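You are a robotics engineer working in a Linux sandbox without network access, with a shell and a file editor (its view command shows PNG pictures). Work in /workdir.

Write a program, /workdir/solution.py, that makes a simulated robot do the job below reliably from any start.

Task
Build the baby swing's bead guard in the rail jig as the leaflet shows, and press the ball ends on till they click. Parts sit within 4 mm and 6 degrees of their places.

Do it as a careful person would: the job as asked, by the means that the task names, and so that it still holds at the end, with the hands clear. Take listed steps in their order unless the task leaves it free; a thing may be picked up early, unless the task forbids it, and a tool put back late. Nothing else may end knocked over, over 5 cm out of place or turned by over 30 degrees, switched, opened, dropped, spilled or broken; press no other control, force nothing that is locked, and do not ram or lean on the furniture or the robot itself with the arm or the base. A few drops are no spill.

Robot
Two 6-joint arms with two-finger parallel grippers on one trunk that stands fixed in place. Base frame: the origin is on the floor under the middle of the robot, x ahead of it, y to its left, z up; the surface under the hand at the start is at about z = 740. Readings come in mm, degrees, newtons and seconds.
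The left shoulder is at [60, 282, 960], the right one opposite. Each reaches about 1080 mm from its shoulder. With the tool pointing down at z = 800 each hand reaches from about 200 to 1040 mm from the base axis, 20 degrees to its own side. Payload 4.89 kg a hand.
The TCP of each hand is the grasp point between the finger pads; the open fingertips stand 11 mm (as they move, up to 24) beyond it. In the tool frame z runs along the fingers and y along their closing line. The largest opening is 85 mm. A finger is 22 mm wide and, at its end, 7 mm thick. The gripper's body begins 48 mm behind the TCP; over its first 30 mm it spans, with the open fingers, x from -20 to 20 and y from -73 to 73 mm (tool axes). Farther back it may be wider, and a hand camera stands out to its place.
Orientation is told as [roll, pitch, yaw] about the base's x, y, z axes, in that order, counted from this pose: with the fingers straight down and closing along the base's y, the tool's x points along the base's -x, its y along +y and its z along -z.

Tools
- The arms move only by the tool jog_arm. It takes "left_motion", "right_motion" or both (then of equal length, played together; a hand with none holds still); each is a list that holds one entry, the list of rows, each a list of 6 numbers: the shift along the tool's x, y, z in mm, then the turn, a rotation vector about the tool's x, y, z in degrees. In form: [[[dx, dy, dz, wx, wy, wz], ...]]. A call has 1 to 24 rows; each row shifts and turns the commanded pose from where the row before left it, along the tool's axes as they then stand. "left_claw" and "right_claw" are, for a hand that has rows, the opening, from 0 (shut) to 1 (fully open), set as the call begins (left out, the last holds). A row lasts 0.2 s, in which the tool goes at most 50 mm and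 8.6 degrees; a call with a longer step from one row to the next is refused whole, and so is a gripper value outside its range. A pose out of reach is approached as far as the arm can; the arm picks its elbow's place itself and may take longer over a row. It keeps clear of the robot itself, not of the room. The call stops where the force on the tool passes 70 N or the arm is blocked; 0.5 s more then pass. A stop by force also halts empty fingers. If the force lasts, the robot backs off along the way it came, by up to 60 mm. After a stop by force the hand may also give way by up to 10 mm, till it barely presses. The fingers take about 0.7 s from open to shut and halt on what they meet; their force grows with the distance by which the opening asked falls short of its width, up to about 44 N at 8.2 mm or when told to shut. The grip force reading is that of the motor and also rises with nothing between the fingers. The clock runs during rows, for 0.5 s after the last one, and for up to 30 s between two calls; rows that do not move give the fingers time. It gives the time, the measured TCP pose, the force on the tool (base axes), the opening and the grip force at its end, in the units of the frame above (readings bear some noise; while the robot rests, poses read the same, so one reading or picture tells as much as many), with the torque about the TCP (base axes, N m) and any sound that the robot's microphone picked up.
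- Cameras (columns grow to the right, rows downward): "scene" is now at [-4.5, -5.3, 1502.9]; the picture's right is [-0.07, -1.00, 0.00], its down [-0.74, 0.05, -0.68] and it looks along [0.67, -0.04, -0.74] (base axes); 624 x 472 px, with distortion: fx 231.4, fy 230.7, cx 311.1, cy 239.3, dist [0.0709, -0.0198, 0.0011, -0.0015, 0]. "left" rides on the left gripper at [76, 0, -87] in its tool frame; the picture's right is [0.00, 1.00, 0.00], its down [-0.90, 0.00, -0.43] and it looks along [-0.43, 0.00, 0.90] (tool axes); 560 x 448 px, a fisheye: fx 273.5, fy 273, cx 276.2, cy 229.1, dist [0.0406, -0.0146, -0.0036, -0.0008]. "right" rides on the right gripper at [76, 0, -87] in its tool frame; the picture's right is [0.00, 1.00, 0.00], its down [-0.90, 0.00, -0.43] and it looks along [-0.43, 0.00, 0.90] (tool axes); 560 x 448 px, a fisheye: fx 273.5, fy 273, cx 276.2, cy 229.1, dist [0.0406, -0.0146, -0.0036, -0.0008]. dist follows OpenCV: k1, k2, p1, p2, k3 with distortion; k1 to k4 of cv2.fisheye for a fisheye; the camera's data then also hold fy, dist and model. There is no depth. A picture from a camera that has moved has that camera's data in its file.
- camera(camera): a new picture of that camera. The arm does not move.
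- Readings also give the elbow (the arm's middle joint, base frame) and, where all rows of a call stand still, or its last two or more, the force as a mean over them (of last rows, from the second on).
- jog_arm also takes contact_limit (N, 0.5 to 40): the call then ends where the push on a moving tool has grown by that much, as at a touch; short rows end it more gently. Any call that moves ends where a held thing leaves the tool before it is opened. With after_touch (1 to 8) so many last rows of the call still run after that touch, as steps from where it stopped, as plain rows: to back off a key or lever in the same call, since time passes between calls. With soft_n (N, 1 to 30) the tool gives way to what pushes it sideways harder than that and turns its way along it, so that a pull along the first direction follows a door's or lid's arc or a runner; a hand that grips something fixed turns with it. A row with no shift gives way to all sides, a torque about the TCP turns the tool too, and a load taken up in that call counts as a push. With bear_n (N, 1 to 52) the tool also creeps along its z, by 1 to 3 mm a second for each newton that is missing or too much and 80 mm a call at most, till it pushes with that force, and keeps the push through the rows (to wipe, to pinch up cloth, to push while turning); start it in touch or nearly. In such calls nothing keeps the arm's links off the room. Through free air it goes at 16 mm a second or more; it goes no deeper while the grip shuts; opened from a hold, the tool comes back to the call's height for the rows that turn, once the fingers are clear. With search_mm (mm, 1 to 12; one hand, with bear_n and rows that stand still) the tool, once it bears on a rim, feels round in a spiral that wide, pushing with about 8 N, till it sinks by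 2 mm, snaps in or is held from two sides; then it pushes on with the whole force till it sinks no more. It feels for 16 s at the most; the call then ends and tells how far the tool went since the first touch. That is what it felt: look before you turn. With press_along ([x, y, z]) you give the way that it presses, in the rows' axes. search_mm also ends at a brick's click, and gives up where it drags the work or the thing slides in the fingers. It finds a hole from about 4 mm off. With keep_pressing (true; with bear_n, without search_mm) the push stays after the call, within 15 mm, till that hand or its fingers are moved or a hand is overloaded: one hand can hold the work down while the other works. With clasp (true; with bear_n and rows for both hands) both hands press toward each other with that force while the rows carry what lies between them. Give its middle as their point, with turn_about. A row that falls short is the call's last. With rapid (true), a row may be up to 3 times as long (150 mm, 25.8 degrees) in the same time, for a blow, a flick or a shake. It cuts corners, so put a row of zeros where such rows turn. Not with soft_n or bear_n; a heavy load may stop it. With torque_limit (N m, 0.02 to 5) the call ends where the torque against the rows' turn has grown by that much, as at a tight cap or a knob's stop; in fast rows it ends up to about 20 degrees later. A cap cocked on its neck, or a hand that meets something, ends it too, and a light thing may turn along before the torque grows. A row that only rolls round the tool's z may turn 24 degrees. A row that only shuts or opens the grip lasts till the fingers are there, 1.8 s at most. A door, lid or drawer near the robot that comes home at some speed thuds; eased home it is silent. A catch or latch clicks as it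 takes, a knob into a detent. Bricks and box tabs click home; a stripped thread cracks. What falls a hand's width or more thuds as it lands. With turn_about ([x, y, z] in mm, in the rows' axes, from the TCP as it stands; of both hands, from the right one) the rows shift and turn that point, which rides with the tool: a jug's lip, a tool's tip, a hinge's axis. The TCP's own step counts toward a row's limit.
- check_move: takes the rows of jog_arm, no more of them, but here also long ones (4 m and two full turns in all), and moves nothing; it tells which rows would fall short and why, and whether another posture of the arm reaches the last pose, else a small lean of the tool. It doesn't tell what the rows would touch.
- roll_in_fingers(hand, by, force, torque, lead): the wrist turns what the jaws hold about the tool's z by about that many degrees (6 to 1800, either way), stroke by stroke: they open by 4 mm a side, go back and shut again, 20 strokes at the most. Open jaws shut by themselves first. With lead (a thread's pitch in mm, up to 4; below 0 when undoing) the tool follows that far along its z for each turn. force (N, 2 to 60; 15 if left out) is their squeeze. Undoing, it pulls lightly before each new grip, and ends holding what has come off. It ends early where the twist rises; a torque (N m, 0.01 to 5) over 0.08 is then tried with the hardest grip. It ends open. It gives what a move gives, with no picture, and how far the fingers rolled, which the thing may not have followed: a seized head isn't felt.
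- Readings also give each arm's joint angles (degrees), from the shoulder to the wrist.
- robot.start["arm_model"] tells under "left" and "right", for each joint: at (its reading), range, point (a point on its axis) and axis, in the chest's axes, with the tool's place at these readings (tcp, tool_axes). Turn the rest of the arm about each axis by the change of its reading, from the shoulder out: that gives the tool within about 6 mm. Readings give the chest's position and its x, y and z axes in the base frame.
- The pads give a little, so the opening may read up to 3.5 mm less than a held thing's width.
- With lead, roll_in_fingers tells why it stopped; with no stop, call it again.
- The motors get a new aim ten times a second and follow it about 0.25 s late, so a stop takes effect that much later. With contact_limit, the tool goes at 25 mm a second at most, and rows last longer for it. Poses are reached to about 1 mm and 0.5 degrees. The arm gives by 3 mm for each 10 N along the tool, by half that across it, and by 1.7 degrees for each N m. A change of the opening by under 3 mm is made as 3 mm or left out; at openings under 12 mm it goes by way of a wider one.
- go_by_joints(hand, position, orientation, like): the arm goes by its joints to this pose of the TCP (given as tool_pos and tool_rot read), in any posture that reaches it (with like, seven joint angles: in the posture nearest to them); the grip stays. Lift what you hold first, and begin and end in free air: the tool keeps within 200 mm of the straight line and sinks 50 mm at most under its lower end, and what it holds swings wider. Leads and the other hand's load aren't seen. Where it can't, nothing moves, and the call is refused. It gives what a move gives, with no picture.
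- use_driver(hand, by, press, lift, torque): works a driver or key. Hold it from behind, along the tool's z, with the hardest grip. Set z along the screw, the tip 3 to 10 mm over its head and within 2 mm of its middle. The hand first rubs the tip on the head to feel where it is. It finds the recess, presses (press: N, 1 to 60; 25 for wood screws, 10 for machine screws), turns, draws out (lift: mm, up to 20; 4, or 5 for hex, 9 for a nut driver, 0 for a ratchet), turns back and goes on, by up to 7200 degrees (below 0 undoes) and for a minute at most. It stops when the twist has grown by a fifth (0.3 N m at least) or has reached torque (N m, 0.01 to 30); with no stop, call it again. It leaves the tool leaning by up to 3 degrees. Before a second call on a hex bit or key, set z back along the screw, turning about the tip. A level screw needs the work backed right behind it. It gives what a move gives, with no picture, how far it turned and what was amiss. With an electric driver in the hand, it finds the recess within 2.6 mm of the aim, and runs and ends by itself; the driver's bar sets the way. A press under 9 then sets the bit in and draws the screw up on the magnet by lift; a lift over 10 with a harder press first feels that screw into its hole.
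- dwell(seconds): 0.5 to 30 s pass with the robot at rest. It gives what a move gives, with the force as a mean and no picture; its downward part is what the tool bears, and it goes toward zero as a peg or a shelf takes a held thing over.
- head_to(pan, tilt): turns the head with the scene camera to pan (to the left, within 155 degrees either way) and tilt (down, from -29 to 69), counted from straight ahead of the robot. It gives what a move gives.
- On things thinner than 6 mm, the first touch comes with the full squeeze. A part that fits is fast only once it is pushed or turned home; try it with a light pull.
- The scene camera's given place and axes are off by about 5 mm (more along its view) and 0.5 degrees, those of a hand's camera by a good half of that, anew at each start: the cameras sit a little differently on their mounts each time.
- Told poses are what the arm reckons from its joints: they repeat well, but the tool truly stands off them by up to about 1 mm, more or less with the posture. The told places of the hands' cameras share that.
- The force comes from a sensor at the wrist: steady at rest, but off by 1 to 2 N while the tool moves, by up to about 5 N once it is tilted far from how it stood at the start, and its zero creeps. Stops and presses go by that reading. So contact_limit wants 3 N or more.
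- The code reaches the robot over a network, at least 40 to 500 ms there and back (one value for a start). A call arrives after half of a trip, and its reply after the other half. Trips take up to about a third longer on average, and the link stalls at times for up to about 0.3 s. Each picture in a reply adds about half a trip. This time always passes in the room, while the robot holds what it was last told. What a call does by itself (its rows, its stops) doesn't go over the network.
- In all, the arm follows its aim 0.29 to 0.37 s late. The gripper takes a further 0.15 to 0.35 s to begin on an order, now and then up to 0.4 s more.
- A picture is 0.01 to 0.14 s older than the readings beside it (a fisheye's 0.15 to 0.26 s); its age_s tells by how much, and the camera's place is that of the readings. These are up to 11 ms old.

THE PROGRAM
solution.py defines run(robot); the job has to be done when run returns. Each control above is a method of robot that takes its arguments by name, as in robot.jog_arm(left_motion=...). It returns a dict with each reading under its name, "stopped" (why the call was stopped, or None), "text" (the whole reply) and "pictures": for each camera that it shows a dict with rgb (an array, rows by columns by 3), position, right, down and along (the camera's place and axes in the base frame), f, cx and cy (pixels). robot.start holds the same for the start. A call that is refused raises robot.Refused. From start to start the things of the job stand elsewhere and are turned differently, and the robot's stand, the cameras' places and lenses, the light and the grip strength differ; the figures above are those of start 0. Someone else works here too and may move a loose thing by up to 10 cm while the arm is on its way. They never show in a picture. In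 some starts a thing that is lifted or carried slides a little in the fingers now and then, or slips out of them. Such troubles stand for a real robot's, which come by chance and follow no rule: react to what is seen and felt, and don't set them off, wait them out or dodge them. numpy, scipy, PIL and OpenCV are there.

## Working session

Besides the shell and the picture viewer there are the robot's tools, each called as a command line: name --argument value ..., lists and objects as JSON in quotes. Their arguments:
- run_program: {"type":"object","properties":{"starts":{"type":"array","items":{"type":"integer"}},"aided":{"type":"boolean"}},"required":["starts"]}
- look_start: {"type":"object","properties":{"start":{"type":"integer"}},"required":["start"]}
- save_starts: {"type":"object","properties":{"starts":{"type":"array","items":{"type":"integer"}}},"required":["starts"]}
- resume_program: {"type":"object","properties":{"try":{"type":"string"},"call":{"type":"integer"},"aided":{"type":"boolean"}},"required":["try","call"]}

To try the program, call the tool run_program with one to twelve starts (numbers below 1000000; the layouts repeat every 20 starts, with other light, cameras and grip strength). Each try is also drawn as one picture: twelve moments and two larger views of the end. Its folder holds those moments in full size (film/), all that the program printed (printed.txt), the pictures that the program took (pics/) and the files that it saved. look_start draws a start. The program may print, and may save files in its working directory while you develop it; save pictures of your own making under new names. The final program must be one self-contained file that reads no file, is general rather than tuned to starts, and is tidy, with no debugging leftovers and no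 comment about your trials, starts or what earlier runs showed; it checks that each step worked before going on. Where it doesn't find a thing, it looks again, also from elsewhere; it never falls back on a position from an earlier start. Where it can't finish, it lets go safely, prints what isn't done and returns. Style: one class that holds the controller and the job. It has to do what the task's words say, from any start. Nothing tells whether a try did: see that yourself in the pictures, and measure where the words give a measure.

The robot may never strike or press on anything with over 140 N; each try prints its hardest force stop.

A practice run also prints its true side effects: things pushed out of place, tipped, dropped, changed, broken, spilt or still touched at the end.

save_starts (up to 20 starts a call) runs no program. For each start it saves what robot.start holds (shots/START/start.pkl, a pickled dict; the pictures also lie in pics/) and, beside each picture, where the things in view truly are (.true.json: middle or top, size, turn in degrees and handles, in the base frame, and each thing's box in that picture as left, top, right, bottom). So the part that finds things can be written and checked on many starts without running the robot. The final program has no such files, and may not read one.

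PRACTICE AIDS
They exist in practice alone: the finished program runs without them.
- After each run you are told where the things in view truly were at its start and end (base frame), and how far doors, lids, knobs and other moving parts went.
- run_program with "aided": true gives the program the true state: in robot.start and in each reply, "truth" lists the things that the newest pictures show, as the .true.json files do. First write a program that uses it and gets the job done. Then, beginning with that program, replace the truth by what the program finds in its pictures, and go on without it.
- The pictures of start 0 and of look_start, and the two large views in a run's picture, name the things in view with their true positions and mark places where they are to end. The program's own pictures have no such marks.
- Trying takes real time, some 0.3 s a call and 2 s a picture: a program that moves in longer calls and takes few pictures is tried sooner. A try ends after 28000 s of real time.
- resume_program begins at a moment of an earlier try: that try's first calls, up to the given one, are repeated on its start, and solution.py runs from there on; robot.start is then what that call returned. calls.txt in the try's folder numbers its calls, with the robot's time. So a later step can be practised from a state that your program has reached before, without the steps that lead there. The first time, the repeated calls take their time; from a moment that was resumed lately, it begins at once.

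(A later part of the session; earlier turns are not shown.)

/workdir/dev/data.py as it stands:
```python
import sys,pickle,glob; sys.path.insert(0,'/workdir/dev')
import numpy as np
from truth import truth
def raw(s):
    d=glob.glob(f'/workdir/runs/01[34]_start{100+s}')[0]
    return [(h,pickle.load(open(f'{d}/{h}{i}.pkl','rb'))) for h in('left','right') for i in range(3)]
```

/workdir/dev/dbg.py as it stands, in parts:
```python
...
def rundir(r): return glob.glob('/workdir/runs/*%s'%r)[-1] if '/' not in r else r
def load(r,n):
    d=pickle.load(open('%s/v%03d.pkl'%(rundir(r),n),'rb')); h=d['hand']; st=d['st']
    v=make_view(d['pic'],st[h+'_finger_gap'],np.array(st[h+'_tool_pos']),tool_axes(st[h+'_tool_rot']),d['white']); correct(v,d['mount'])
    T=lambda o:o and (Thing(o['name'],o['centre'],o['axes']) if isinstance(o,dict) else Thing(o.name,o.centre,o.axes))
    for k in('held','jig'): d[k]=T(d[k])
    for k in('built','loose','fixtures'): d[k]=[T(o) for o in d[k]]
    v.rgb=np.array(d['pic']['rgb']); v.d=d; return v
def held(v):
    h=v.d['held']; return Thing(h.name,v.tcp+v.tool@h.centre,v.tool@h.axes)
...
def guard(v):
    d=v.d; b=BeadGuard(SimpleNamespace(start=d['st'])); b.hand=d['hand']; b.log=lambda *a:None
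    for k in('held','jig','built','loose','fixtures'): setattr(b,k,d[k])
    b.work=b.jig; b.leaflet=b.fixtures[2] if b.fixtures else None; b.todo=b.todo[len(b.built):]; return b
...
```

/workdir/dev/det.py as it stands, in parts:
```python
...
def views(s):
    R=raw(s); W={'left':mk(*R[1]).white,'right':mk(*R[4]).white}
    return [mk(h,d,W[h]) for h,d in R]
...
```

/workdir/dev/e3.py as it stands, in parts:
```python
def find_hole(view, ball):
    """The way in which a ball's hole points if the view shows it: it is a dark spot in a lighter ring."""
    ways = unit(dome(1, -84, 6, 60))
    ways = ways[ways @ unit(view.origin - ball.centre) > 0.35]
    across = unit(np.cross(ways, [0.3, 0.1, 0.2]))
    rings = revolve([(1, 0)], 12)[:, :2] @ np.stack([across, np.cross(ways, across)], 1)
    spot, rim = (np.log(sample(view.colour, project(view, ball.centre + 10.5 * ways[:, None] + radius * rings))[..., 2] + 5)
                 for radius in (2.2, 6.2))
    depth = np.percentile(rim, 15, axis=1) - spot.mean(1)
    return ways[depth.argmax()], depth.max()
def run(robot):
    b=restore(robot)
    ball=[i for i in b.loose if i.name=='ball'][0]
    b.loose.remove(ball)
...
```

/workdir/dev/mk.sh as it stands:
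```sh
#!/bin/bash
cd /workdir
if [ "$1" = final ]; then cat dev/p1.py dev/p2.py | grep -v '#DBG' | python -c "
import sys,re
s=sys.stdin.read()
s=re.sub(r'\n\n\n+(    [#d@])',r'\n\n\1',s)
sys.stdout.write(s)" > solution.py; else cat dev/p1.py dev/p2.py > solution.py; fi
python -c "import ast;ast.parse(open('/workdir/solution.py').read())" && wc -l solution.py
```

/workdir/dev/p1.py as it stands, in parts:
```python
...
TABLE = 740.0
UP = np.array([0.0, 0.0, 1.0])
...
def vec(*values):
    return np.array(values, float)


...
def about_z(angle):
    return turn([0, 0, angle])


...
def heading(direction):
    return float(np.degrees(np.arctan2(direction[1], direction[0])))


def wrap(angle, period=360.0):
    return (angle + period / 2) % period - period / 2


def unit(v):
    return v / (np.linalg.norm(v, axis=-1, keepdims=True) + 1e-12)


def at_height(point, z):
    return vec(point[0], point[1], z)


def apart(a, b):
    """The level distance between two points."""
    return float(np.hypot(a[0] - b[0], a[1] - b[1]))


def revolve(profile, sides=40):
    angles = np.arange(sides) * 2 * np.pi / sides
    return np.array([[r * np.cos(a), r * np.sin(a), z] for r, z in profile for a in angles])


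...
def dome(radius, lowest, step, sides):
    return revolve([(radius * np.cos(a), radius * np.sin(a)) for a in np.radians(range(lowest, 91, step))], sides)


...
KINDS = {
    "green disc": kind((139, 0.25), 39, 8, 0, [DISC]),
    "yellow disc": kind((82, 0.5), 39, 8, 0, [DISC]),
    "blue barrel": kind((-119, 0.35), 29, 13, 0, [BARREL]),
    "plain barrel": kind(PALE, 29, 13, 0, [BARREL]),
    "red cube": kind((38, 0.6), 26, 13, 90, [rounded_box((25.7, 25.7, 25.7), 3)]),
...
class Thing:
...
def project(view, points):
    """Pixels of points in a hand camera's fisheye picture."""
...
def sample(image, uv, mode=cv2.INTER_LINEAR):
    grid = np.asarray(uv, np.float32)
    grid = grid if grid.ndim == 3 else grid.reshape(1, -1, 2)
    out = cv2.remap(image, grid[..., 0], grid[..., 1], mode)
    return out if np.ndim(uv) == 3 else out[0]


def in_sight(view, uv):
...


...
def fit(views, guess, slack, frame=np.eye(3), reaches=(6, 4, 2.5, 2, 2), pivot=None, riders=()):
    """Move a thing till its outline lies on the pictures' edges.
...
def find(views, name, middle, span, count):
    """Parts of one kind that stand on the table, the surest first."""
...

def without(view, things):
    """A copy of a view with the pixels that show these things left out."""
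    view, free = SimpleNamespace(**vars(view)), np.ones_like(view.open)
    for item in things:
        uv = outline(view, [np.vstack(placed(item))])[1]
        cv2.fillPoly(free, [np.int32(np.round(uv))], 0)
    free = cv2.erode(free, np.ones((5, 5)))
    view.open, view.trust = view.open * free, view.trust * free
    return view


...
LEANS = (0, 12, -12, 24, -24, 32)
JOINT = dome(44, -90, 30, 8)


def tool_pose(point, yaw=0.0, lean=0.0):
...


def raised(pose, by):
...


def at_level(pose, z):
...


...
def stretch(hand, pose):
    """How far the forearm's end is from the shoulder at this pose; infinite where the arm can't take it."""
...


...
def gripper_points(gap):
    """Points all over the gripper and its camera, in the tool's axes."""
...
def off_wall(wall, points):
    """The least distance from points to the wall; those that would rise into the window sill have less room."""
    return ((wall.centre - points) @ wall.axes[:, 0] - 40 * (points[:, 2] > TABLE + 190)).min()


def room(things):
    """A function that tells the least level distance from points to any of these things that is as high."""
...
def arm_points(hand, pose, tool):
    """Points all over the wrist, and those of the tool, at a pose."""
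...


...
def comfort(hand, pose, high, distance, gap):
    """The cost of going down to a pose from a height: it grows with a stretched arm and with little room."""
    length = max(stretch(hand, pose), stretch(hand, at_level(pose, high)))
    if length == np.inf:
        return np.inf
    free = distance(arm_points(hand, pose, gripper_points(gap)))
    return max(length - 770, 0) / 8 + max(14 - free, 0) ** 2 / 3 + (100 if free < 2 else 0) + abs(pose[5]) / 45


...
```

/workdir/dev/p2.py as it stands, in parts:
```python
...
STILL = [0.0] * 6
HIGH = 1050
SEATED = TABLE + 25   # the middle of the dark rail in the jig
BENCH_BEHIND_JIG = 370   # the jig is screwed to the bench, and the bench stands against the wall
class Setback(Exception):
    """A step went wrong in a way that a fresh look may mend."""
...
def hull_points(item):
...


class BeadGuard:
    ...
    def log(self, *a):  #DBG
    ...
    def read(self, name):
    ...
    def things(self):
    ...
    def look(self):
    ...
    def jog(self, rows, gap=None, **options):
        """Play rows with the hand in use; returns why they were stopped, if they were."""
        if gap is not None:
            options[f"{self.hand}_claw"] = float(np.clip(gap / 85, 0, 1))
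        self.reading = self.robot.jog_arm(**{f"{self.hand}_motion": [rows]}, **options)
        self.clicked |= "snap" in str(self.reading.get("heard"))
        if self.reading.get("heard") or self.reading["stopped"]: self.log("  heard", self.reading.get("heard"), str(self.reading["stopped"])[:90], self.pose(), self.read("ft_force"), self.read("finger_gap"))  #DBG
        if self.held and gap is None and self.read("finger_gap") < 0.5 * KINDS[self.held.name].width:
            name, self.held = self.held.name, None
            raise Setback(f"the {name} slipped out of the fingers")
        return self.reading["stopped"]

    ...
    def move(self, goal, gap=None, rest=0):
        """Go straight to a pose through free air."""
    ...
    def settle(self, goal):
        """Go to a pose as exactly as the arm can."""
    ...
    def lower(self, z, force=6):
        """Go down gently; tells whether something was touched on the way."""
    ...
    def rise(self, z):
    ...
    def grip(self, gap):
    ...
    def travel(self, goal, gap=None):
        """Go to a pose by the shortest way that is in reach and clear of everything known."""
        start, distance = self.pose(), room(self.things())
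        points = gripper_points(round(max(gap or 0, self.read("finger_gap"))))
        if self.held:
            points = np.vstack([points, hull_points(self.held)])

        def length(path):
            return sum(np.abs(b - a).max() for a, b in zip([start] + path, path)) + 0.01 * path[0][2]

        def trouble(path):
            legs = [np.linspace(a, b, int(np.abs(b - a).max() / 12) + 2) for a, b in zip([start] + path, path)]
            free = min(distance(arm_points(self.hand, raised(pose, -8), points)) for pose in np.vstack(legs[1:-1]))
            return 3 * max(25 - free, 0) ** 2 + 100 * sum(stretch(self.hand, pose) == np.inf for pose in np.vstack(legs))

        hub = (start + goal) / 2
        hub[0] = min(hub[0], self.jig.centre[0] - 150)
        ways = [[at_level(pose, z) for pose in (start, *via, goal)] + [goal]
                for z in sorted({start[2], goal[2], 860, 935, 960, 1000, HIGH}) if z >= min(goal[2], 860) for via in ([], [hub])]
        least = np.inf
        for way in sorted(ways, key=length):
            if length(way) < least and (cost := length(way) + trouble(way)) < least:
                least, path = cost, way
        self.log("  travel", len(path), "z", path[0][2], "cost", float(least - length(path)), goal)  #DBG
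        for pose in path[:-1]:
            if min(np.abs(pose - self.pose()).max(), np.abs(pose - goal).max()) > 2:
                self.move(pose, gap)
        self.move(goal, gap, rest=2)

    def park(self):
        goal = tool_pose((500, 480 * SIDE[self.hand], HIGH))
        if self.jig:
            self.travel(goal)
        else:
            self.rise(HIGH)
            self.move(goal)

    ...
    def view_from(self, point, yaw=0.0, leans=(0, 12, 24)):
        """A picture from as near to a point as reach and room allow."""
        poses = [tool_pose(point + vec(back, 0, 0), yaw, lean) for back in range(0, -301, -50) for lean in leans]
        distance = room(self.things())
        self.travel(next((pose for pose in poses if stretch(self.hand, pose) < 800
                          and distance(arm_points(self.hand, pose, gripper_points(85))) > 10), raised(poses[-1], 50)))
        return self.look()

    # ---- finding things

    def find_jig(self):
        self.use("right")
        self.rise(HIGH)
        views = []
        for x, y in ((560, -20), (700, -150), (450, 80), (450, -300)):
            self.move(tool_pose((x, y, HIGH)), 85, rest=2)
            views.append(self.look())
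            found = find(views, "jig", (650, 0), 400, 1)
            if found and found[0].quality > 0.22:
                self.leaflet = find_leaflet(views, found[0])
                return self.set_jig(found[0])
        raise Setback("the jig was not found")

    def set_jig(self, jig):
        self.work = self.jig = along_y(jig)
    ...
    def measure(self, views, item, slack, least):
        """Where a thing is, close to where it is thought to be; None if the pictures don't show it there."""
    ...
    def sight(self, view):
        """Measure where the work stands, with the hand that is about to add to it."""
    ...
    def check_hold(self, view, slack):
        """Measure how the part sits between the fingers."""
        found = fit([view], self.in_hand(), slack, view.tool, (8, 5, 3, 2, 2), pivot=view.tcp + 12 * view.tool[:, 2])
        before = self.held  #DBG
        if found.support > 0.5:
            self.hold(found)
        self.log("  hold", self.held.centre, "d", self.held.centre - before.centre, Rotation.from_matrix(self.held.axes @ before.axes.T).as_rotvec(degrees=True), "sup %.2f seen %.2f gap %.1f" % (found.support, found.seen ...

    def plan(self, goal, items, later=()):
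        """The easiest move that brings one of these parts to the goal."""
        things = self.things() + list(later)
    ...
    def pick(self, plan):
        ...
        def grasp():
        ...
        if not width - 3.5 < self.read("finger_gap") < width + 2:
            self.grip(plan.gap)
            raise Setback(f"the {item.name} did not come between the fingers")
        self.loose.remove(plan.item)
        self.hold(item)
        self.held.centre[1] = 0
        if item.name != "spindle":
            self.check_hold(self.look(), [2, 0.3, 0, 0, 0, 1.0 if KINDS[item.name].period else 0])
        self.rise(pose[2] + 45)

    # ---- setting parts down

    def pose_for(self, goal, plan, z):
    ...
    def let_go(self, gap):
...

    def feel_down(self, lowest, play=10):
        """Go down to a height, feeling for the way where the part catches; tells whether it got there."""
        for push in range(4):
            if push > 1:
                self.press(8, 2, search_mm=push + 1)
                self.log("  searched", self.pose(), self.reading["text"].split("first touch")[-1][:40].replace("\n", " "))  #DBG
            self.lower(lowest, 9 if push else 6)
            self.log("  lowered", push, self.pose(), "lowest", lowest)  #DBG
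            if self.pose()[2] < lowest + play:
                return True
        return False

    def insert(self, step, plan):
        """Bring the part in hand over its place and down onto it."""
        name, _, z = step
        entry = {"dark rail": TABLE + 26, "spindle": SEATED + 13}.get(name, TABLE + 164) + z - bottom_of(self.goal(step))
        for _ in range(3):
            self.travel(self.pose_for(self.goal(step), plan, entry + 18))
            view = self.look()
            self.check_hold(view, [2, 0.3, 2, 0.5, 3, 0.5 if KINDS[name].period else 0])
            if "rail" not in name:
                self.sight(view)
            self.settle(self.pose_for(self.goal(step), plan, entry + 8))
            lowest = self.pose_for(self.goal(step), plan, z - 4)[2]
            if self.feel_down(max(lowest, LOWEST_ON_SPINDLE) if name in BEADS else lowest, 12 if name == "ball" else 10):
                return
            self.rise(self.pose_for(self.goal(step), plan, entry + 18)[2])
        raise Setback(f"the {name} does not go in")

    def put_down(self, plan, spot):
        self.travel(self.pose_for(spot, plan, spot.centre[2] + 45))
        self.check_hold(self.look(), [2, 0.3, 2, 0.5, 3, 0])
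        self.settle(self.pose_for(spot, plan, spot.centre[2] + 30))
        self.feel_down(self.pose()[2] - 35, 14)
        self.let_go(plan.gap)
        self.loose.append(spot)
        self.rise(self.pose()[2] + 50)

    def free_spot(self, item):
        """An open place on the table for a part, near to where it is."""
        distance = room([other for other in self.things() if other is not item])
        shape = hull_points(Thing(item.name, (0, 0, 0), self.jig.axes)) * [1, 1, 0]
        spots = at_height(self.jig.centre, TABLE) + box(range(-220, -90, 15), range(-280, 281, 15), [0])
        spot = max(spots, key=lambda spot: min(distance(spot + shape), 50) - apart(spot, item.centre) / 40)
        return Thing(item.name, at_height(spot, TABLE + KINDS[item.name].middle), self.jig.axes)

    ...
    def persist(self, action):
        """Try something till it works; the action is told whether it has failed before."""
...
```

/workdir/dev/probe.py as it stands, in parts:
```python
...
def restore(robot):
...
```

```bash
cd /workdir && sed -n 482,490p runs/022_start238/log.txt | cut -c1-190; sed -n 517,524p runs/022_start238/log.txt | cut -c1-190; sed -n 547,556p runs/022_start238/log.txt | cut -c1-190;  sed -n '576,$p' runs/022_start238/log.txt | cut -c1-190 | head -24; echo; grep -h "STEP" runs/02[02]*/log.txt | awk '{for(i=1;i<=NF;i++) if($i=="cost" && $(i+1)>35) print}' | cut -c1-120; echo; grep -H "travel" runs/022*/log.txt | awk '$8>60' | cut -c6-120 | head -40
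```

```text
803 STEP ('ball', -80) right cost 165 yaw 0/0 lean 0 shift 0 gap 42 [807.7,-89.2,750.5]
803   travel 3 z 960.0 cost 0.0 [807.7,-89.2,827.2,0.0,0.0,0.0]
808   view 135
808   measure ball [807.7,-89.2,750.5] d [0.0,0.0] 0.0 sup 0.00 seen 0.00 match 0.00
808   travel 3 z 935.0 cost 0.0 [827.7,-49.2,950.0,0.0,0.0,0.0]
812   view 136
812   measure ball [809.6,-87.2,750.5] d [1.9,2.0] 0.0 sup 0.88 seen 1.00 match 0.97
812   travel 3 z 935.0 cost 0.0 [807.7,-89.2,827.2,0.0,0.0,0.0]
820   heard None stopped in row 3 (right hand): the force on the tool changed by as much as was asked; the  [809.3,-87.4,801.6,0.0,0.5,0.2] [-0.9, -0.6, 2.8] 42.0
855 STEP ('ball', -80) right cost 182 yaw 45/0 lean 12 shift 0 gap 42 [808.6,-88.4,750.5]
855   travel 3 z 1009.0 cost 0.0 [500.0,480.0,1050.0,0.0,0.0,0.0]
860   travel 3 z 960.0 cost 0.0 [806.8,-90.2,829.0,0.0,-12.0,45.0]
868   heard None stopped in row 4 (right hand): the force on the tool passed its limit at 70 N (the reading [807.2,-89.3,892.0,0.5,-11.9,45.0] [0.4, -0.6, 3.2] 42.4
868 SETBACK the right hand did not get to its place (stopped in row 4 (right hand): the force on the tool passed its limit at 70 N (the readings are from after the stop); the commanded pose 
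869   travel 3 z 960.0 cost 0.0 [538.9,-164.1,1050.0,0.0,0.0,0.0]
875   view 147
875   travel 3 z 1049.5 cost 0.0 [748.9,-164.1,1050.0,0.0,0.0,0.0]
902 STEP ('ball', -80) left cost 193 yaw -45/-15 lean 12 shift 0 gap 42 [809.5,-83.6,750.5]
902   travel 3 z 960.0 cost 0.0 [807.7,-81.8,829.0,0.0,-12.0,-45.0]
909 SETBACK the left hand did not get to its place (out of reach)
911 SETBACK the left hand did not get to its place (out of reach)
912   travel 3 z 960.0 cost 0.0 [596.5,-1.8,1050.0,0.0,0.0,0.0]
917   view 157
917   travel 3 z 1050.0 cost 0.0 [806.5,-1.8,1050.0,0.0,-12.0,0.0]
920   view 158
920   travel 3 z 1050.0 cost 0.0 [886.5,228.2,1050.0,0.0,-12.0,0.0]
922   view 159
945 STEP ('ball', -80) right cost 216 yaw -90/0 lean -12 shift 0 gap 42 [809.7,-86.0,750.5]
945   travel 3 z 960.0 cost 0.0 [809.7,-88.5,829.0,0.0,12.0,-90.0]
953 SETBACK the right hand did not get to its place (out of reach)
954 SETBACK the right hand did not get to its place (out of reach)
955   travel 3 z 960.0 cost 0.0 [500.0,-480.0,1050.0,0.0,0.0,0.0]

803 STEP ('ball', -80) right cost 165 yaw 0/0 lean 0 shift 0 gap 42 [807.7,-89.2,750.5]
855 STEP ('ball', -80) right cost 182 yaw 45/0 lean 12 shift 0 gap 42 [808.6,-88.4,750.5]
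902 STEP ('ball', -80) left cost 193 yaw -45/-15 lean 12 shift 0 gap 42 [809.5,-83.6,750.5]
945 STEP ('ball', -80) right cost 216 yaw -90/0 lean -12 shift 0 gap 42 [809.7,-86.0,750.5]
966 STEP ('ball', -80) right cost 38 yaw 0/0 lean 0 shift 0 gap 42 [754.5,-78.4,750.5]

022_start231/log.txt:6   travel 3 z 1050.0 cost 0.0 [482.0,-182.1,1050.0,0.0,0.0,0.0]
022_start231/log.txt:9   travel 3 z 1049.6 cost 0.0 [692.0,-182.1,1050.0,0.0,0.0,0.0]
022_start231/log.txt:12   travel 3 z 1050.0 cost 0.0 [772.0,-412.1,1050.0,0.0,0.0,0.0]
022_start231/log.txt:14   travel 3 z 1049.5 cost 0.0 [522.0,-402.1,1050.0,0.0,0.0,0.0]
022_start231/log.txt:17   travel 3 z 1049.6 cost 0.0 [500.0,-480.0,1050.0,0.0,0.0,0.0]
022_start231/log.txt:19   travel 3 z 1050.0 cost 0.0 [482.0,37.9,1050.0,0.0,0.0,0.0]
022_start231/log.txt:22   travel 3 z 1049.4 cost 0.0 [692.0,37.9,1050.0,0.0,0.0,0.0]
022_start231/log.txt:25   travel 3 z 1050.0 cost 0.0 [772.0,267.9,1050.0,0.0,0.0,0.0]
022_start231/log.txt:28   travel 3 z 1050.0 cost 0.0 [522.0,257.9,1050.0,0.0,0.0,0.0]
022_start231/log.txt:31   travel 3 z 838.0 cost 0.0 [573.2,113.1,838.0,0.0,0.0,0.0]
022_start231/log.txt:37   travel 3 z 838.0 cost 0.0 [573.2,113.1,838.0,0.0,0.0,90.0]
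022_start231/log.txt:42   travel 3 z 838.0 cost 0.0 [573.2,113.1,838.0,0.0,0.0,-90.0]
022_start231/log.txt:49   travel 3 z 860.0 cost 0.0 [623.2,193.1,883.0,0.0,0.0,0.0]
022_start231/log.txt:55   travel 3 z 883.0 cost 0.0 [623.2,33.1,883.0,0.0,0.0,0.0]
022_start231/log.txt:58   travel 3 z 883.3 cost 0.0 [523.2,113.1,923.0,0.0,0.0,0.0]
022_start231/log.txt:61   travel 3 z 923.6 cost 0.0 [500.0,480.0,1050.0,0.0,0.0,0.0]
022_start231/log.txt:66   travel 3 z 833.0 cost 0.0 [561.1,-281.4,833.0,0.0,0.0,0.0]
022_start231/log.txt:71   travel 4 z 833.0 cost 48.0 [561.1,-281.4,833.0,0.0,0.0,90.0]
022_start231/log.txt:76   travel 4 z 833.0 cost 48.0 [561.1,-281.4,833.0,0.0,0.0,-90.0]
022_start231/log.txt:84   travel 3 z 860.0 cost 108.0 [611.1,-201.4,878.0,0.0,0.0,0.0]
022_start231/log.txt:90   travel 3 z 877.7 cost 0.0 [611.1,-361.4,878.0,0.0,0.0,0.0]
022_start231/log.txt:92   travel 3 z 879.0 cost 0.0 [511.1,-281.4,918.0,0.0,0.0,0.0]
022_start231/log.txt:96   travel 3 z 918.1 cost 0.0 [500.0,-480.0,1050.0,0.0,0.0,0.0]
022_start231/log.txt:103   travel 3 z 829.0 cost 0.0 [703.2,-154.3,829.0,0.0,-12.0,0.0]
022_start231/log.txt:117   travel 3 z 813.8 cost 0.0 [533.1,-110.3,813.8,0.1,-12.0,0.0]
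022_start231/log.txt:127   travel 3 z 860.0 cost 0.0 [650.7,-70.3,950.0,0.0,0.0,0.0]
022_start231/log.txt:132   travel 3 z 940.0 cost 0.0 [427.0,-164.5,940.0,0.0,0.0,76.3]
022_start231/log.txt:137   travel 4 z 830.3 cost 0.0 [427.0,-164.5,830.3,0.0,0.0,-13.7]
022_start231/log.txt:151   travel 3 z 814.6 cost 0.0 [650.8,-69.5,814.6,-0.3,-0.2,89.9]
022_start231/log.txt:164   travel 3 z 879.7 cost 0.0 [500.0,480.0,1050.0,0.0,0.0,0.0]
022_start231/log.txt:171   travel 3 z 929.1 cost 0.0 [750.9,-183.0,929.1,0.0,0.0,0.0]
022_start231/log.txt:176   travel 3 z 935.0 cost 0.0 [750.9,-273.0,929.1,0.0,0.0,0.0]
022_start231/log.txt:189   travel 3 z 913.4 cost 3.0 [650.7,10.3,917.4,-0.1,-0.1,0.0]
022_start231/log.txt:201   travel 3 z 950.0 cost 0.0 [706.1,-186.9,929.1,0.0,0.0,0.0]
022_start231/log.txt:205   travel 3 z 935.0 cost 0.0 [706.1,-276.9,929.1,0.0,0.0,0.0]
022_start231/log.txt:218   travel 3 z 914.5 cost 0.0 [650.4,-70.9,917.7,-0.1,-0.1,0.0]
022_start231/log.txt:230   travel 3 z 949.9 cost 0.0 [661.2,-190.7,929.1,0.0,0.0,0.0]
022_start231/log.txt:234   travel 3 z 935.0 cost 0.0 [661.2,-280.7,929.1,0.0,0.0,0.0]
022_start231/log.txt:246   travel 3 z 913.5 cost 0.0 [649.2,-151.3,917.3,-0.1,-0.2,0.0]
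022_start231/log.txt:257   travel 3 z 949.9 cost 0.0 [559.7,-280.0,826.3,0.0,0.0,0.0]
```

```bash
cd /workdir && cat > dev/t14.py <<'E'
import re,glob,sys,collections
import numpy as np
C=collections.defaultdict(collections.Counter); sup=[]
for f in sorted(glob.glob('/workdir/runs/0*_start*/log.txt')):
    if not any('/'+k in f for k in sys.argv[1:]): continue
    L=open(f).read().split('\n'); name=None
    for i,l in enumerate(L):
        m=re.search(r"(STEP \('|MOVE )([a-z ]+)",l)
        if m: name=m.group(2)+('' if 'STEP' in l else 'M')
        m=re.search(r"lowered (\d) \[\S+?,\S+?,(\S+?),.* lowest (\S+)",l)
        if m and ('lowered' not in L[i+1]+L[i+2] and 'searched' not in L[i+1]):
            C[name][(int(m.group(1)),'touch' if 'stopped' in L[i-1] else 'snap' if 'snap' in L[i-1] else 'free')]+=1
            if name=='ball' and (m.group(1)!='0' or 'stopped' not in L[i-1]) and not re.search('239|242',f): print(f.split('/')[3],l)
        m=re.search(r"hold .* sup (\S+)",l)
        if m and name=='ball' and not re.search('239|242',f): sup.append(float(m.group(1)))
for k,v in C.items(): print(k,dict(v))
print(sorted(sup)[:14],len(sup))
E
python dev/t14.py 019 020 022
```

```text
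019_start21 654   lowered 0 [597.6,160.7,920.5,0.1,0.0,-0.3] home 922.0 lowest 918.0
019_start9 794   lowered 0 [747.8,-99.4,920.4,-0.1,0.1,-0.2] home 921.7 lowest 917.7
020_start221 630   lowered 0 [601.1,78.5,921.3,-0.1,0.5,0.1] lowest 919.1
020_start224 647   lowered 0 [698.0,29.1,920.6,-0.1,0.4,0.0] lowest 917.5
020_start229 736   lowered 0 [749.2,60.1,921.7,0.1,0.5,-0.1] lowest 918.3
022_start234 746   lowered 0 [699.1,10.3,921.6,0.2,-0.2,-0.4] lowest 918.6
022_start234 840   lowered 0 [699.6,-149.3,921.1,-0.2,0.5,0.0] lowest 918.2
dark rail {(0, 'free'): 3, (1, 'touch'): 12, (2, 'free'): 12, (0, 'touch'): 21}
spindle {(1, 'free'): 7, (0, 'touch'): 91, (3, 'touch'): 5, (1, 'touch'): 5, (2, 'free'): 1, (0, 'free'): 4}
green disc {(0, 'free'): 70}
blue barrel {(0, 'free'): 43, (0, 'touch'): 62}
plain barrel {(0, 'free'): 105}
yellow disc {(0, 'free'): 35}
red cube {(0, 'free'): 70, (0, 'touch'): 31, (1, 'free'): 4}
pale rail {(0, 'touch'): 26, (0, 'free'): 9}
ball {(0, 'touch'): 99, (0, 'free'): 13, (3, 'touch'): 13}
plain barrel M {(0, 'touch'): 2}
blue barrel M {(0, 'touch'): 1}
[0.27, 0.42, 0.52, 0.56, 0.56, 0.56, 0.56, 0.57, 0.58, 0.58, 0.6, 0.6, 0.62, 0.63] 200
```

```bash
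cd /workdir && dev/mk.sh && grep -h "sight \[" runs/019*/log.txt runs/02[02]*/log.txt | awk '{print $(NF-2)}' | sort -n | head -20 | tr '\n' ' '; cat > dev/t15.py <<'E'
from dbg import *
import re,collections
S=collections.defaultdict(list)
for f in sorted(glob.glob('/workdir/runs/02[02]_start*/log.txt')):
    r=f.split('/')[3]; L=open(f).read().split('\n')
    for i,l in enumerate(L):
        if ' hold [' in l and 'view' in L[i-1]:
            n=int(L[i-1].split()[-1]); v=load(r,n); it=held(v)
            g=fit([v],it,[2,0.3,2,0.5,3,0.5 if KINDS[it.name].period else 0],v.tool,(8,5,3,2,2),pivot=v.tcp+12*v.tool[:,2])
            S[it.name].append((round(g.match,2),round(g.support,2),r[-3:],n))
for k,v in S.items(): print(k,len(v),sorted(v)[:6])
E
cd dev && python t15.py
```

```text
1172 solution.py
0.11 0.15 0.16 0.20 0.20 0.24 0.48 0.48 0.50 0.50 0.54 0.57 0.57 0.57 0.57 0.58 0.58 0.59 0.59 0.59 dark rail 48 [(0.74, 0.8, '236', 25), (0.8, 0.79, '222', 25), (0.81, 0.76, '239', 25), (0.81, 0.81, '233', 25), (0.85, 0.82, '221', 25), (0.85, 0.82, '246', 28)]
spindle 72 [(0.8, 0.88, '222', 38), (0.81, 0.88, '234', 34), (0.81, 1.0, '228', 30), (0.83, 0.94, '237', 34), (0.83, 0.95, '233', 30), (0.84, 0.83, '222', 34)]
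green disc 96 [(0.42, 0.87, '229', 42), (0.48, 0.89, '235', 41), (0.5, 0.97, '246', 45), (0.51, 0.95, '221', 42), (0.56, 0.88, '229', 41), (0.57, 0.99, '236', 42)]
blue barrel 146 [(0.5, 0.47, '226', 89), (0.54, 0.75, '246', 81), (0.56, 0.6, '229', 78), (0.58, 0.61, '246', 49), (0.58, 0.89, '246', 80), (0.59, 0.89, '223', 86)]
plain barrel 148 [(0.78, 0.61, '235', 70), (0.8, 0.63, '235', 62), (0.8, 0.71, '246', 57), (0.82, 0.8, '233', 70), (0.83, 0.71, '221', 70), (0.83, 0.83, '224', 69)]
yellow disc 48 [(0.45, 0.91, '238', 71), (0.47, 1.0, '246', 61), (0.48, 1.0, '242', 58), (0.49, 0.96, '242', 57), (0.51, 0.94, '221', 58), (0.51, 0.99, '233', 58)]
red cube 144 [(0.6, 0.45, '235', 75), (0.65, 0.7, '230', 66), (0.66, 0.38, '237', 75), (0.66, 0.68, '230', 75), (0.66, 0.73, '230', 83), (0.66, 0.75, '235', 66)]
pale rail 48 [(0.53, 0.75, '249', 93), (0.53, 0.85, '231', 95), (0.55, 0.89, '239', 91), (0.57, 0.74, '234', 91), (0.61, 0.86, '239', 92), (0.67, 0.82, '226', 95)]
ball 175 [(0.18, 0.42, '246', 107), (0.23, 0.27, '238', 116), (0.5, 0.3, '239', 104), (0.67, 0.94, '239', 122), (0.69, 0.98, '239', 123), (0.7, 0.98, '226', 104)]
```

```bash
cd /workdir && python - <<'E'
p1=open('dev/p1.py').read(); p2=open('dev/p2.py').read()
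def rep(s,a,b):
    assert s.count(a)==1,(s.count(a),a); return s.replace(a,b)
p1=rep(p1,'''def without(view, things):''','''def find_hole(view, ball):
    """The way in which a tumbled ball's hole points: it is a dark spot in a lighter ring. None if there is none."""
    centre, ways = at_height(ball.centre, TABLE + 14), dome(1, 0, 6, 60)
    ways = ways[ways @ unit(view.origin - centre) > 0.35]
    across = unit(np.cross(ways, [0.3, 0.1, -0.2]))
    rings = revolve([(1, 0)], 12)[:, :2] @ np.stack([across, np.cross(ways, across)], 1)
    spot, rim = (project(view, centre + 10.5 * ways[:, None] + radius * rings) for radius in (2.2, 6.2))
    dark, light = (np.log(sample(view.colour, uv)[..., 2] + 5) for uv in (spot, rim))
    depth = (np.percentile(light, 15, axis=1) - dark.mean(1)) * in_sight(view, rim).all(1)
    return ways[depth.argmax()] if depth.max() > 0.25 else None


def without(view, things):''')
p1=rep(p1,'''    if length == np.inf:
        return np.inf
    free = distance(arm_points(hand, pose, gripper_points(gap)))
    return max(length - 770, 0) / 8 + max(14 - free, 0) ** 2 / 3 + (100 if free < 2 else 0) + abs(pose[5]) / 45
''','''    free = distance(arm_points(hand, pose, gripper_points(gap))) if length < np.inf else 0
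    return max(length - 770, 0) / 8 + max(14 - free, 0) ** 2 / 3 + abs(pose[5]) / 45 if free >= 2 else np.inf


def plan_way(hand, start, goal, tool, distance, hub):
    """The poses along the shortest way that is in reach and has room. Its legs are level or upright."""
    @lru_cache(None)
    def trouble(a, b):
        a, b = sorted((vec(*a), vec(*b)), key=lambda pose: pose[2])
        if a[2] < b[2]:
            poses, margin = [at_level(a, z) for z in np.arange(a[2], b[2], 12)], 0
        else:
            poses, margin = raised(np.linspace(a, b, int(np.abs(b - a).max() / 12) + 2), -8), 25
        free = np.array([distance(arm_points(hand, pose, tool)) for pose in poses])
        return (np.maximum(margin - free, 0) ** 2 + 2000 * (free < 1)).sum() + 300 * sum(
            stretch(hand, pose) == np.inf for pose in poses)

    def length(way):
        return np.abs(np.diff(way, axis=0)).max(1).sum() + 0.01 * way[1][2] + 30 * len(way)

    levels = [z for z in {start[2], goal[2], 860, 935, 960, 1000, HIGH} if z >= min(goal[2], 860)]
    back = vec(-130, 0, 0, 0, 0, 0)
    ways = [[start, at_level(start, z), at_level(goal, z), goal] for z in levels]
    ways += [[start, at_level(start, a), at_level(via, a), at_level(via, b), at_level(goal, b), goal]
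             for via, a, b in product((hub, start + back, goal + back), levels, levels)]
    least = np.inf
    for way in sorted(ways, key=length):
        if length(way) < least:
            cost = length(way) + sum(trouble(tuple(a), tuple(b)) for a, b in zip(way, way[1:]) if (a != b).any())
            if cost < least:
                least, best = cost, way
    plan_way.cost = least - length(best)  #DBG
    return best[1:]
''')
p1=rep(p1,'''JOINT = dome(44, -90, 30, 8)
''','''JOINT = dome(44, -90, 30, 8)
HIGH = 1050   # of the TCP, clear of everything on the table
''')
p2=rep(p2,'HIGH = 1050\n','')
a=p2.index('        start, distance = self.pose(), room(self.things())\n'); b=p2.index('    def park(self):')
p2=p2[:a]+'''        tool = gripper_points(round(max(gap or 0, self.read("finger_gap"))))
        if self.held:
            tool = np.vstack([tool, hull_points(self.held)])
        hub = (self.pose() + goal) / 2
        hub[0] = min(hub[0], self.jig.centre[0] - 150)
        way = plan_way(self.hand, self.pose(), goal, tool, room(self.things()), hub)
        self.log("  travel", len(way), "z", way[0][2], way[-2][2], "cost", float(plan_way.cost), goal)  #DBG
        for pose in way[:-1]:
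            if min(np.abs(pose - self.pose()).max(), np.abs(pose - goal).max()) > 2:
                self.move(pose, gap)
        self.move(goal, gap, rest=2)

'''+p2[b:]
p2=rep(p2,'''        """Go to a pose by the shortest way that is in reach and clear of everything known."""''','''        """Go to a pose, keeping clear of everything known."""''')
p2=rep(p2,'''        self.reading = self.robot.jog_arm(''','''        before = self.read("finger_gap")
        self.reading = self.robot.jog_arm(''')
p2=rep(p2,'''        if self.held and gap is None and self.read("finger_gap") < 0.5 * KINDS[self.held.name].width:
            name, self.held = self.held.name, None
            raise Setback(f"the {name} slipped out of the fingers")
''','''        if self.held and not self.clicked and self.read("finger_gap") < before - 1.5:
            name = self.held.name
            if self.read("finger_gap") < 0.5 * KINDS[name].width:
                self.held = None
            raise Setback(f"the {name} slipped {'in' if self.held else 'out of'} the fingers")
''')
p2=rep(p2,'''        """Measure how the part sits between the fingers."""''','''        """Measure how the part sits between the fingers; tells whether it is anywhere near where it was."""''')
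p2=rep(p2,'''self.read("finger_gap")))  #DBG

    def plan(''','''self.read("finger_gap")))  #DBG
        return found.support * found.match > 0.17

    def plan(''')
p2=rep(p2,'''            views.append(self.look())
        self.travel(raised(grasp(), 60), plan.gap)
        slack, least = (2, 0.4) if item.name == "spindle" else (4, 0.55)
        found = self.measure(views + [self.look()], item, slack, least)
''','''            views.append(self.look())
        if item.name == "ball" and self.failed:   # it may have tumbled
            views.append(self.look_down_on(item))
        self.travel(raised(grasp(), 60), plan.gap)
        views.append(self.look())
        slack, least = (2, 0.4) if item.name == "spindle" else (4, 0.55)
        found = self.measure(views, item, slack, least)
''')
p2=rep(p2,'''        self.rise(pose[2] + 45)
''','''        self.rise(pose[2] + 45)
        if item.name == "ball" and any(find_hole(view, item) is not None for view in views):
            raise Setback("the ball has tumbled")
''')
p2=rep(p2,'''    # ---- finding things

    def find_jig''','''    def look_down_on(self, item):
        return self.view_from(at_height(item.centre + vec(76, 0, 0), 860), 0, (0, 12))

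    # ---- finding things

    def find_jig''')
p2=rep(p2,'''    def feel_down(self, lowest, play=10):
        """Go down to a height, feeling for the way where the part catches; tells whether it got there."""
        for push in range(4):''','''    def feel_down(self, lowest, play=10):
        """Go down to a height, feeling for the way where the part catches; tells whether it got there."""
        for push in range(3 if self.held.name == "ball" else 4):''')
p2=rep(p2,'''            self.check_hold(view, [2, 0.3, 2, 0.5, 3, 0.5 if KINDS[name].period else 0])
            if "rail" not in name:
                self.sight(view)
''','''            if not self.check_hold(view, [2, 0.3, 2, 0.5, 3, 0.5 if KINDS[name].period else 0]):
                raise Setback(f"the {name} slipped in the fingers")
            if "rail" not in name and not self.sight(view):
                raise Setback("the work is not seen where it was")
''')
p2=rep(p2,'''        self.feel_down(self.pose()[2] - 35, 14)
        self.let_go(plan.gap)
        self.loose.append(spot)
        self.rise(self.pose()[2] + 50)
''','''        if spot.name == "spindle":
            self.feel_down(self.pose()[2] - 35, 14)
        elif self.lower(self.pose()[2] - 42):
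            self.move(raised(self.pose(), 1.5))
        self.let_go(plan.gap)
        self.loose.append(spot)
        self.rise(self.pose()[2] + 50)
        if spot.name == "ball":
            self.stand_up(spot)

    def stand_up(self, ball):
        """Set a tumbled ball on its flat: pinched lightly and dragged over the table, it turns like a wheel."""
        distance = room([other for other in self.things() if other is not ball])
        for _ in range(4):
            view = self.look_down_on(ball)
            found = [item for item in find([view], "ball", ball.centre, 90, 1) if item.quality > 0.25]
            ball.centre = found[0].centre if found else ball.centre
            hole = find_hole(view, ball) if found else None
            self.log("  STAND", [round(f.quality, 2) for f in found], ball.centre, hole is not None and 10 * hole)  #DBG
            if hole is None:
                return
            drags = []
            for yaw, stroke in product(wrap(heading(hole) + vec(0, 180, 20, 200, -20, 160)), (80, -80)):
                pose, way = tool_pose(at_height(ball.centre, TABLE + 33.5), yaw), stroke * about_z(yaw)[:, 0]
                cost = sum(comfort(self.hand, end, 950, distance, 42) for end in (pose, pose + vec(*way, 0, 0, 0)))
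                drags.append((cost + abs(wrap(heading(way) - heading(hole))) / 3, pose, stroke))
            cost, pose, stroke = min(drags, key=lambda drag: drag[0])
            if cost == np.inf:
                return
            self.travel(raised(pose, 40), 42)
            self.settle(raised(pose, 30))
            if not self.lower(pose[2]):
                self.jog([STILL] * 6, 25)
                self.jog([STILL] * 3 + [[-stroke / 16, 0, 0, 0, 0, 0]] * 16, bear_n=4)
                self.log("  dragged", self.pose(), self.read("ft_force"), self.read("finger_gap"))  #DBG
                self.look()  #DBG
                self.grip(42)
                ball.centre[:2] = self.pose()[:2]
            self.rise(pose[2] + 50)
''')
p2=rep(p2,'''        spot = max(spots, key=lambda spot: min(distance(spot + shape), 50) - apart(spot, item.centre) / 40)
''','''        enough = 130 if item.name == "ball" else 50
        spot = max(spots, key=lambda spot: min(distance(spot + shape), enough) - apart(spot, item.centre) / 40)
''')
open('dev/p1.py','w').write(p1); open('dev/p2.py','w').write(p2)
E
dev/mk.sh; grep -n "1921" -B8 -A3 runs/022_start242/log.txt | cut -c1-140; cat > dev/t16.py <<'E'
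from dbg import *
import re,time
# replays the travels of a run that start at a view and compares old and new ways
for r in sys.argv[1:]:
    L=open(rundir(r)+'/log.txt').read().split('\n'); last=None; T=0; cnt=0
    for i,l in enumerate(L):
        if ' view ' in l: last=int(l.split()[-1]); fresh=True
        m=re.search(r'travel (\d) z (\S+) cost (\S+) \[(.*)\]',l)
        if m and last and fresh:
            fresh=False
            v=load(r,last); b=guard(v)
            if not b.jig: continue
            goal=vec(*map(float,m.group(4).split(','))); start=b.pose()
            if 'hold [' in L[i-1] and b.held.name!='spindle': start[2]+=45
            elif b.held and b.held.name!='spindle' or 'lowered' in L[i-1] or any('STEP' in x for x in L[i-1:i]) and '500.0' not in m.group(4) and 0: continue
            tool=gripper_points(round(b.read('finger_gap')))
            if b.held: tool=np.vstack([tool,hull_points(b.held)])
            hub=(start+goal)/2; hub[0]=min(hub[0],b.jig.centre[0]-150)
            t=time.time(); w=plan_way(b.hand,start,goal,tool,room(b.things()),hub); T=max(T,time.time()-t); cnt+=1
            if plan_way.cost>150 or len(w)>3 and m.group(1)=='3' or float(m.group(3))>150: print(r[-3:],last,b.held and b.held.name,'old',m.group(1),m.group(2),m.group(3),'new %.0f'%plan_way.cost,start.round().tolist(),[p[:3].round().tolist() for p in w])
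    print(r,cnt,'max time %.2f'%T)
E
cd dev; python t16.py 022_start242 022_start235 022_start237 022_start240 022_start233 | cut -c1-260 | sed 's/\.0//g'
```

```text
1247 solution.py
374-742   pressed 26 [600.5,79.1,939.7,0.0,-1.0,0.0] [1.1, 0.1, 26.8] True
375-745 STEP ('ball', -80) right cost 6 yaw 0/0 lean 12 shift 0 gap 42 [906.1,-245.3,750.5]
376-745   travel 3 z 964.4 cost 0.0 [500.0,480.0,1050.0,0.0,0.0,0.0]
377-750   travel 3 z 829.0 cost 968.1 [903.6,-245.3,829.0,0.0,-12.0,0.0]
378-756   view 104
379-756   measure ball [906.9,-245.0,750.5] d [0.8,0.4] 0.0 sup 0.79 seen 1.00 match 0.96
380-762   view 105
381-762   hold [2.1,0.0,18.1] d [0.2,0.0,0.0] [0.0,0.0,0.0] sup 0.72 seen 0.65 gap 27.6
382:764   travel 3 z 860.0 cost 1921.2 [597.3,0.4,950.8,-0.2,-12.2,0.0]
383-770   view 106
384-770   hold [0.5,-0.1,19.6] d [-1.6,0.0,1.5] [0.0,-0.3,0.0] sup 0.83 seen 0.67 gap 27.6
385-770   sight [600.8,80.4,759.0] 90.4 sup 0.24 seen 0.41
242 105 ball old 3 860 1921.2 new 6820 [905, -245, 814, -0, -12, 0] [[905, -245, 860], [775, -245, 860], [775, -245, 951], [597, 0, 951], [597, 0, 951]]
022_start242 141 max time 0.50
022_start235 71 max time 08
237 67 None old 3 950 245.6 new 81 [600, 60, 950, 0, -1, -0] [[600, 60, 950], [882, 285, 950], [882, 285, 829]]
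237 69 plain barrel old 3 951.3 197.5 new 64 [881, 285, 814, 0, -12, 0] [[881, 285, 951], [597, -20, 951], [597, -20, 951]]
022_start237 80 max time 08
022_start240 81 max time 08
022_start233 67 max time 08
```

```bash
cd /workdir && python - <<'E'
p1=open('dev/p1.py').read()
def rep(s,a,b):
    assert s.count(a)==1,(s.count(a),a); return s.replace(a,b)
p1=rep(p1,'''    """The least distance from points to the wall; those that would rise into the window sill have less room."""
    return ((wall.centre - points) @ wall.axes[:, 0] - 40 * (points[:, 2] > TABLE + 190)).min()''','''    """The least distance from points to the wall; those as high as the window sill have less room."""
    return ((wall.centre - points) @ wall.axes[:, 0] - 40 * (points[:, 2] > TABLE + 375)).min()''')
p1=rep(p1,'''    free = distance(arm_points(hand, pose, gripper_points(gap))) if length < np.inf else 0
''','''    if length == np.inf:
        return np.inf
    points = arm_points(hand, pose, gripper_points(gap))
    free = min(distance(points), distance(points + (high - pose[2]) * UP))
''')
open('dev/p1.py','w').write(p1)
E
dev/mk.sh; cd dev; python t16.py 022_start242 022_start237 022_start240 022_start249 | cut -c1-260 | sed 's/\.0\b//g'; cd ..; python dev/t2.py 0 1 2 3 4 5 6 7 8 9 | cut -c1-330 > /tmp/a & python dev/t2.py 10 11 12 13 14 15 16 17 18 19 | cut -c1-330 >/tmp/b; wait; cat /tmp/a /tmp/b
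```

```text
1250 solution.py
242 105 ball old 3 860 1921.2 new 4 [905, -245, 814, -0, -12, 0] [[905, -245, 951], [597, 0, 951], [597, 0, 951]]
022_start242 141 max time 0.09
237 67 None old 3 950 245.6 new 0 [600, 60, 950, 0, -1, -0] [[600, 60, 950], [882, 285, 950], [882, 285, 829]]
237 69 plain barrel old 3 951.3 197.5 new 0 [881, 285, 814, 0, -12, 0] [[881, 285, 951], [597, -20, 951], [597, -20, 951]]
022_start237 80 max time 0.09
022_start240 81 max time 0.11
022_start249 71 max time 0.09
0 21 4 dark r l c16 y87/89 l0 s0 g44; pale r r c12 y-88/89 l0 s-20 g44; 9s
1 21 4 pale r l c16 y88/90 l0 s0 g44; 6s
2 21 4 6s
3 21 4 7s
4 21 4 8s
5 21 4 7s
6 21 4 MOVE plain barrel 21 inf red cu l c17 y-76/0 l24 s0 g40; blue b r c14 y0/0 l24 s0 g43; pale r l c22 y-89/-90 l0 s20 g38; 8s
7 21 4 7s
8 21 4 7s
9 21 4 red cu l c19 y-58/-0 l32 s0 g40; 7s
10 21 4 7s
11 21 4 MOVE blue barrel 27 inf 7s
12 21 4 pale r l c12 y82/-90 l0 s40 g44; 6s
13 21 4 7s
14 21 4 pale r l c17 y-90/-90 l12 s20 g44; 7s
15 21 4 pale r l c12 y86/90 l0 s40 g44; 7s
16 21 4 pale r l c17 y88/-90 l0 s0 g38; 7s
17 21 4 7s
18 21 4 pale r r c14 y99/90 l12 s0 g44; 8s
19 21 4 pale r l c18 y-92/-88 l12 s40 g44; 7s
```

```bash
cd /workdir && cat > dev/e4.py <<'E'
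def run(robot):
    b=restore(robot)
    b.failed=[SimpleNamespace(item=Thing('ball',(0,0,0)))]
    while b.todo:
        b.persist(partial(b.do_step,b.todo[0]))
    b.park()
    print('done')
E
python dev/probe.py 022_start239 134 dev/e4.py
```

```text
(no output)
```

resume_program --try "022_start239" --call 549

```text
start 239: the program ran to its end; ended at 1261 s after 183 calls; force stops 0; side effects: none; picture: runs/029_start239/film.png
truly, at the start (base frame, mm): dark bottom rail middle [399.0, -97.0, 753.0], turned -173.0 degrees; green disc bead middle [592.0, -296.0, 748.0], turned -8.0 degrees; blue barrel bead middle [413.0, -357.0, 753.0], turned 42.0 degrees; green disc bead middle [478.0, 8.0, 748.0], turned 154.0 degrees; plain barrel bead middle [301.0, -25.0, 753.0], turned -96.0 degrees; yellow disc bead middle [418.0, 212.0, 748.0], turned -174.0 degrees; plain barrel bead middle [335.0, 66.0, 753.0], turned -147.0 degrees; red cube bead middle [541.0, 189.0, 753.0], turned -177.0 degrees; plain barrel bead middle [631.0, 174.0, 753.0], turned 143.0 degrees; red cube bead middle [513.0, 111.0, 753.0], turned 54.0 degrees; blue barrel bead middle [484.0, -276.0, 753.0], turned -118.0 degrees; red cube bead middle [638.0, 237.0, 753.0], turned 124.0 degrees; blue barrel bead middle [756.0, -400.0, 753.0], turned 169.0 degrees; pale top rail middle [689.0, -6.0, 750.0], turned -92.0 degrees; guard spindle middle [673.0, -315.0, 821.0], turned -76.0 degrees; guard spindle middle [716.0, -304.0, 821.0], turned -76.0 degrees
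truly, at the end (base frame, mm): dark bottom rail middle [599.0, -69.0, 765.0], turned -90.0 degrees; green disc bead middle [599.0, -149.0, 786.0], turned -36.0 degrees; blue barrel bead middle [601.0, 10.0, 859.0], turned 42.0 degrees; green disc bead middle [600.0, 11.0, 786.0], turned 122.0 degrees; plain barrel bead middle [600.0, 11.0, 807.0], turned -103.0 degrees; yellow disc bead middle [600.0, -69.0, 812.0], turned 164.0 degrees; plain barrel bead middle [599.0, -149.0, 807.0], turned 99.0 degrees; red cube bead middle [600.0, 11.0, 833.0], turned -179.0 degrees; plain barrel bead middle [600.0, -69.0, 833.0], turned 81.0 degrees; red cube bead middle [600.0, -69.0, 859.0], turned 89.0 degrees; blue barrel bead middle [600.0, -70.0, 791.0], turned -155.0 degrees; red cube bead middle [600.0, -150.0, 833.0], turned 105.0 degrees; blue barrel bead middle [600.0, -150.0, 859.0], turned -178.0 degrees; pale top rail middle [600.0, -70.0, 882.0], turned -90.0 degrees; ball end middle [600.0, -69.0, 905.0], turned 93.0 degrees; ball end middle [600.0, -150.0, 905.0], turned -37.0 degrees
Setback: the ball has tumbled.
Setback: the ball slipped out of the fingers.
Setback: the ball has tumbled.
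done
```

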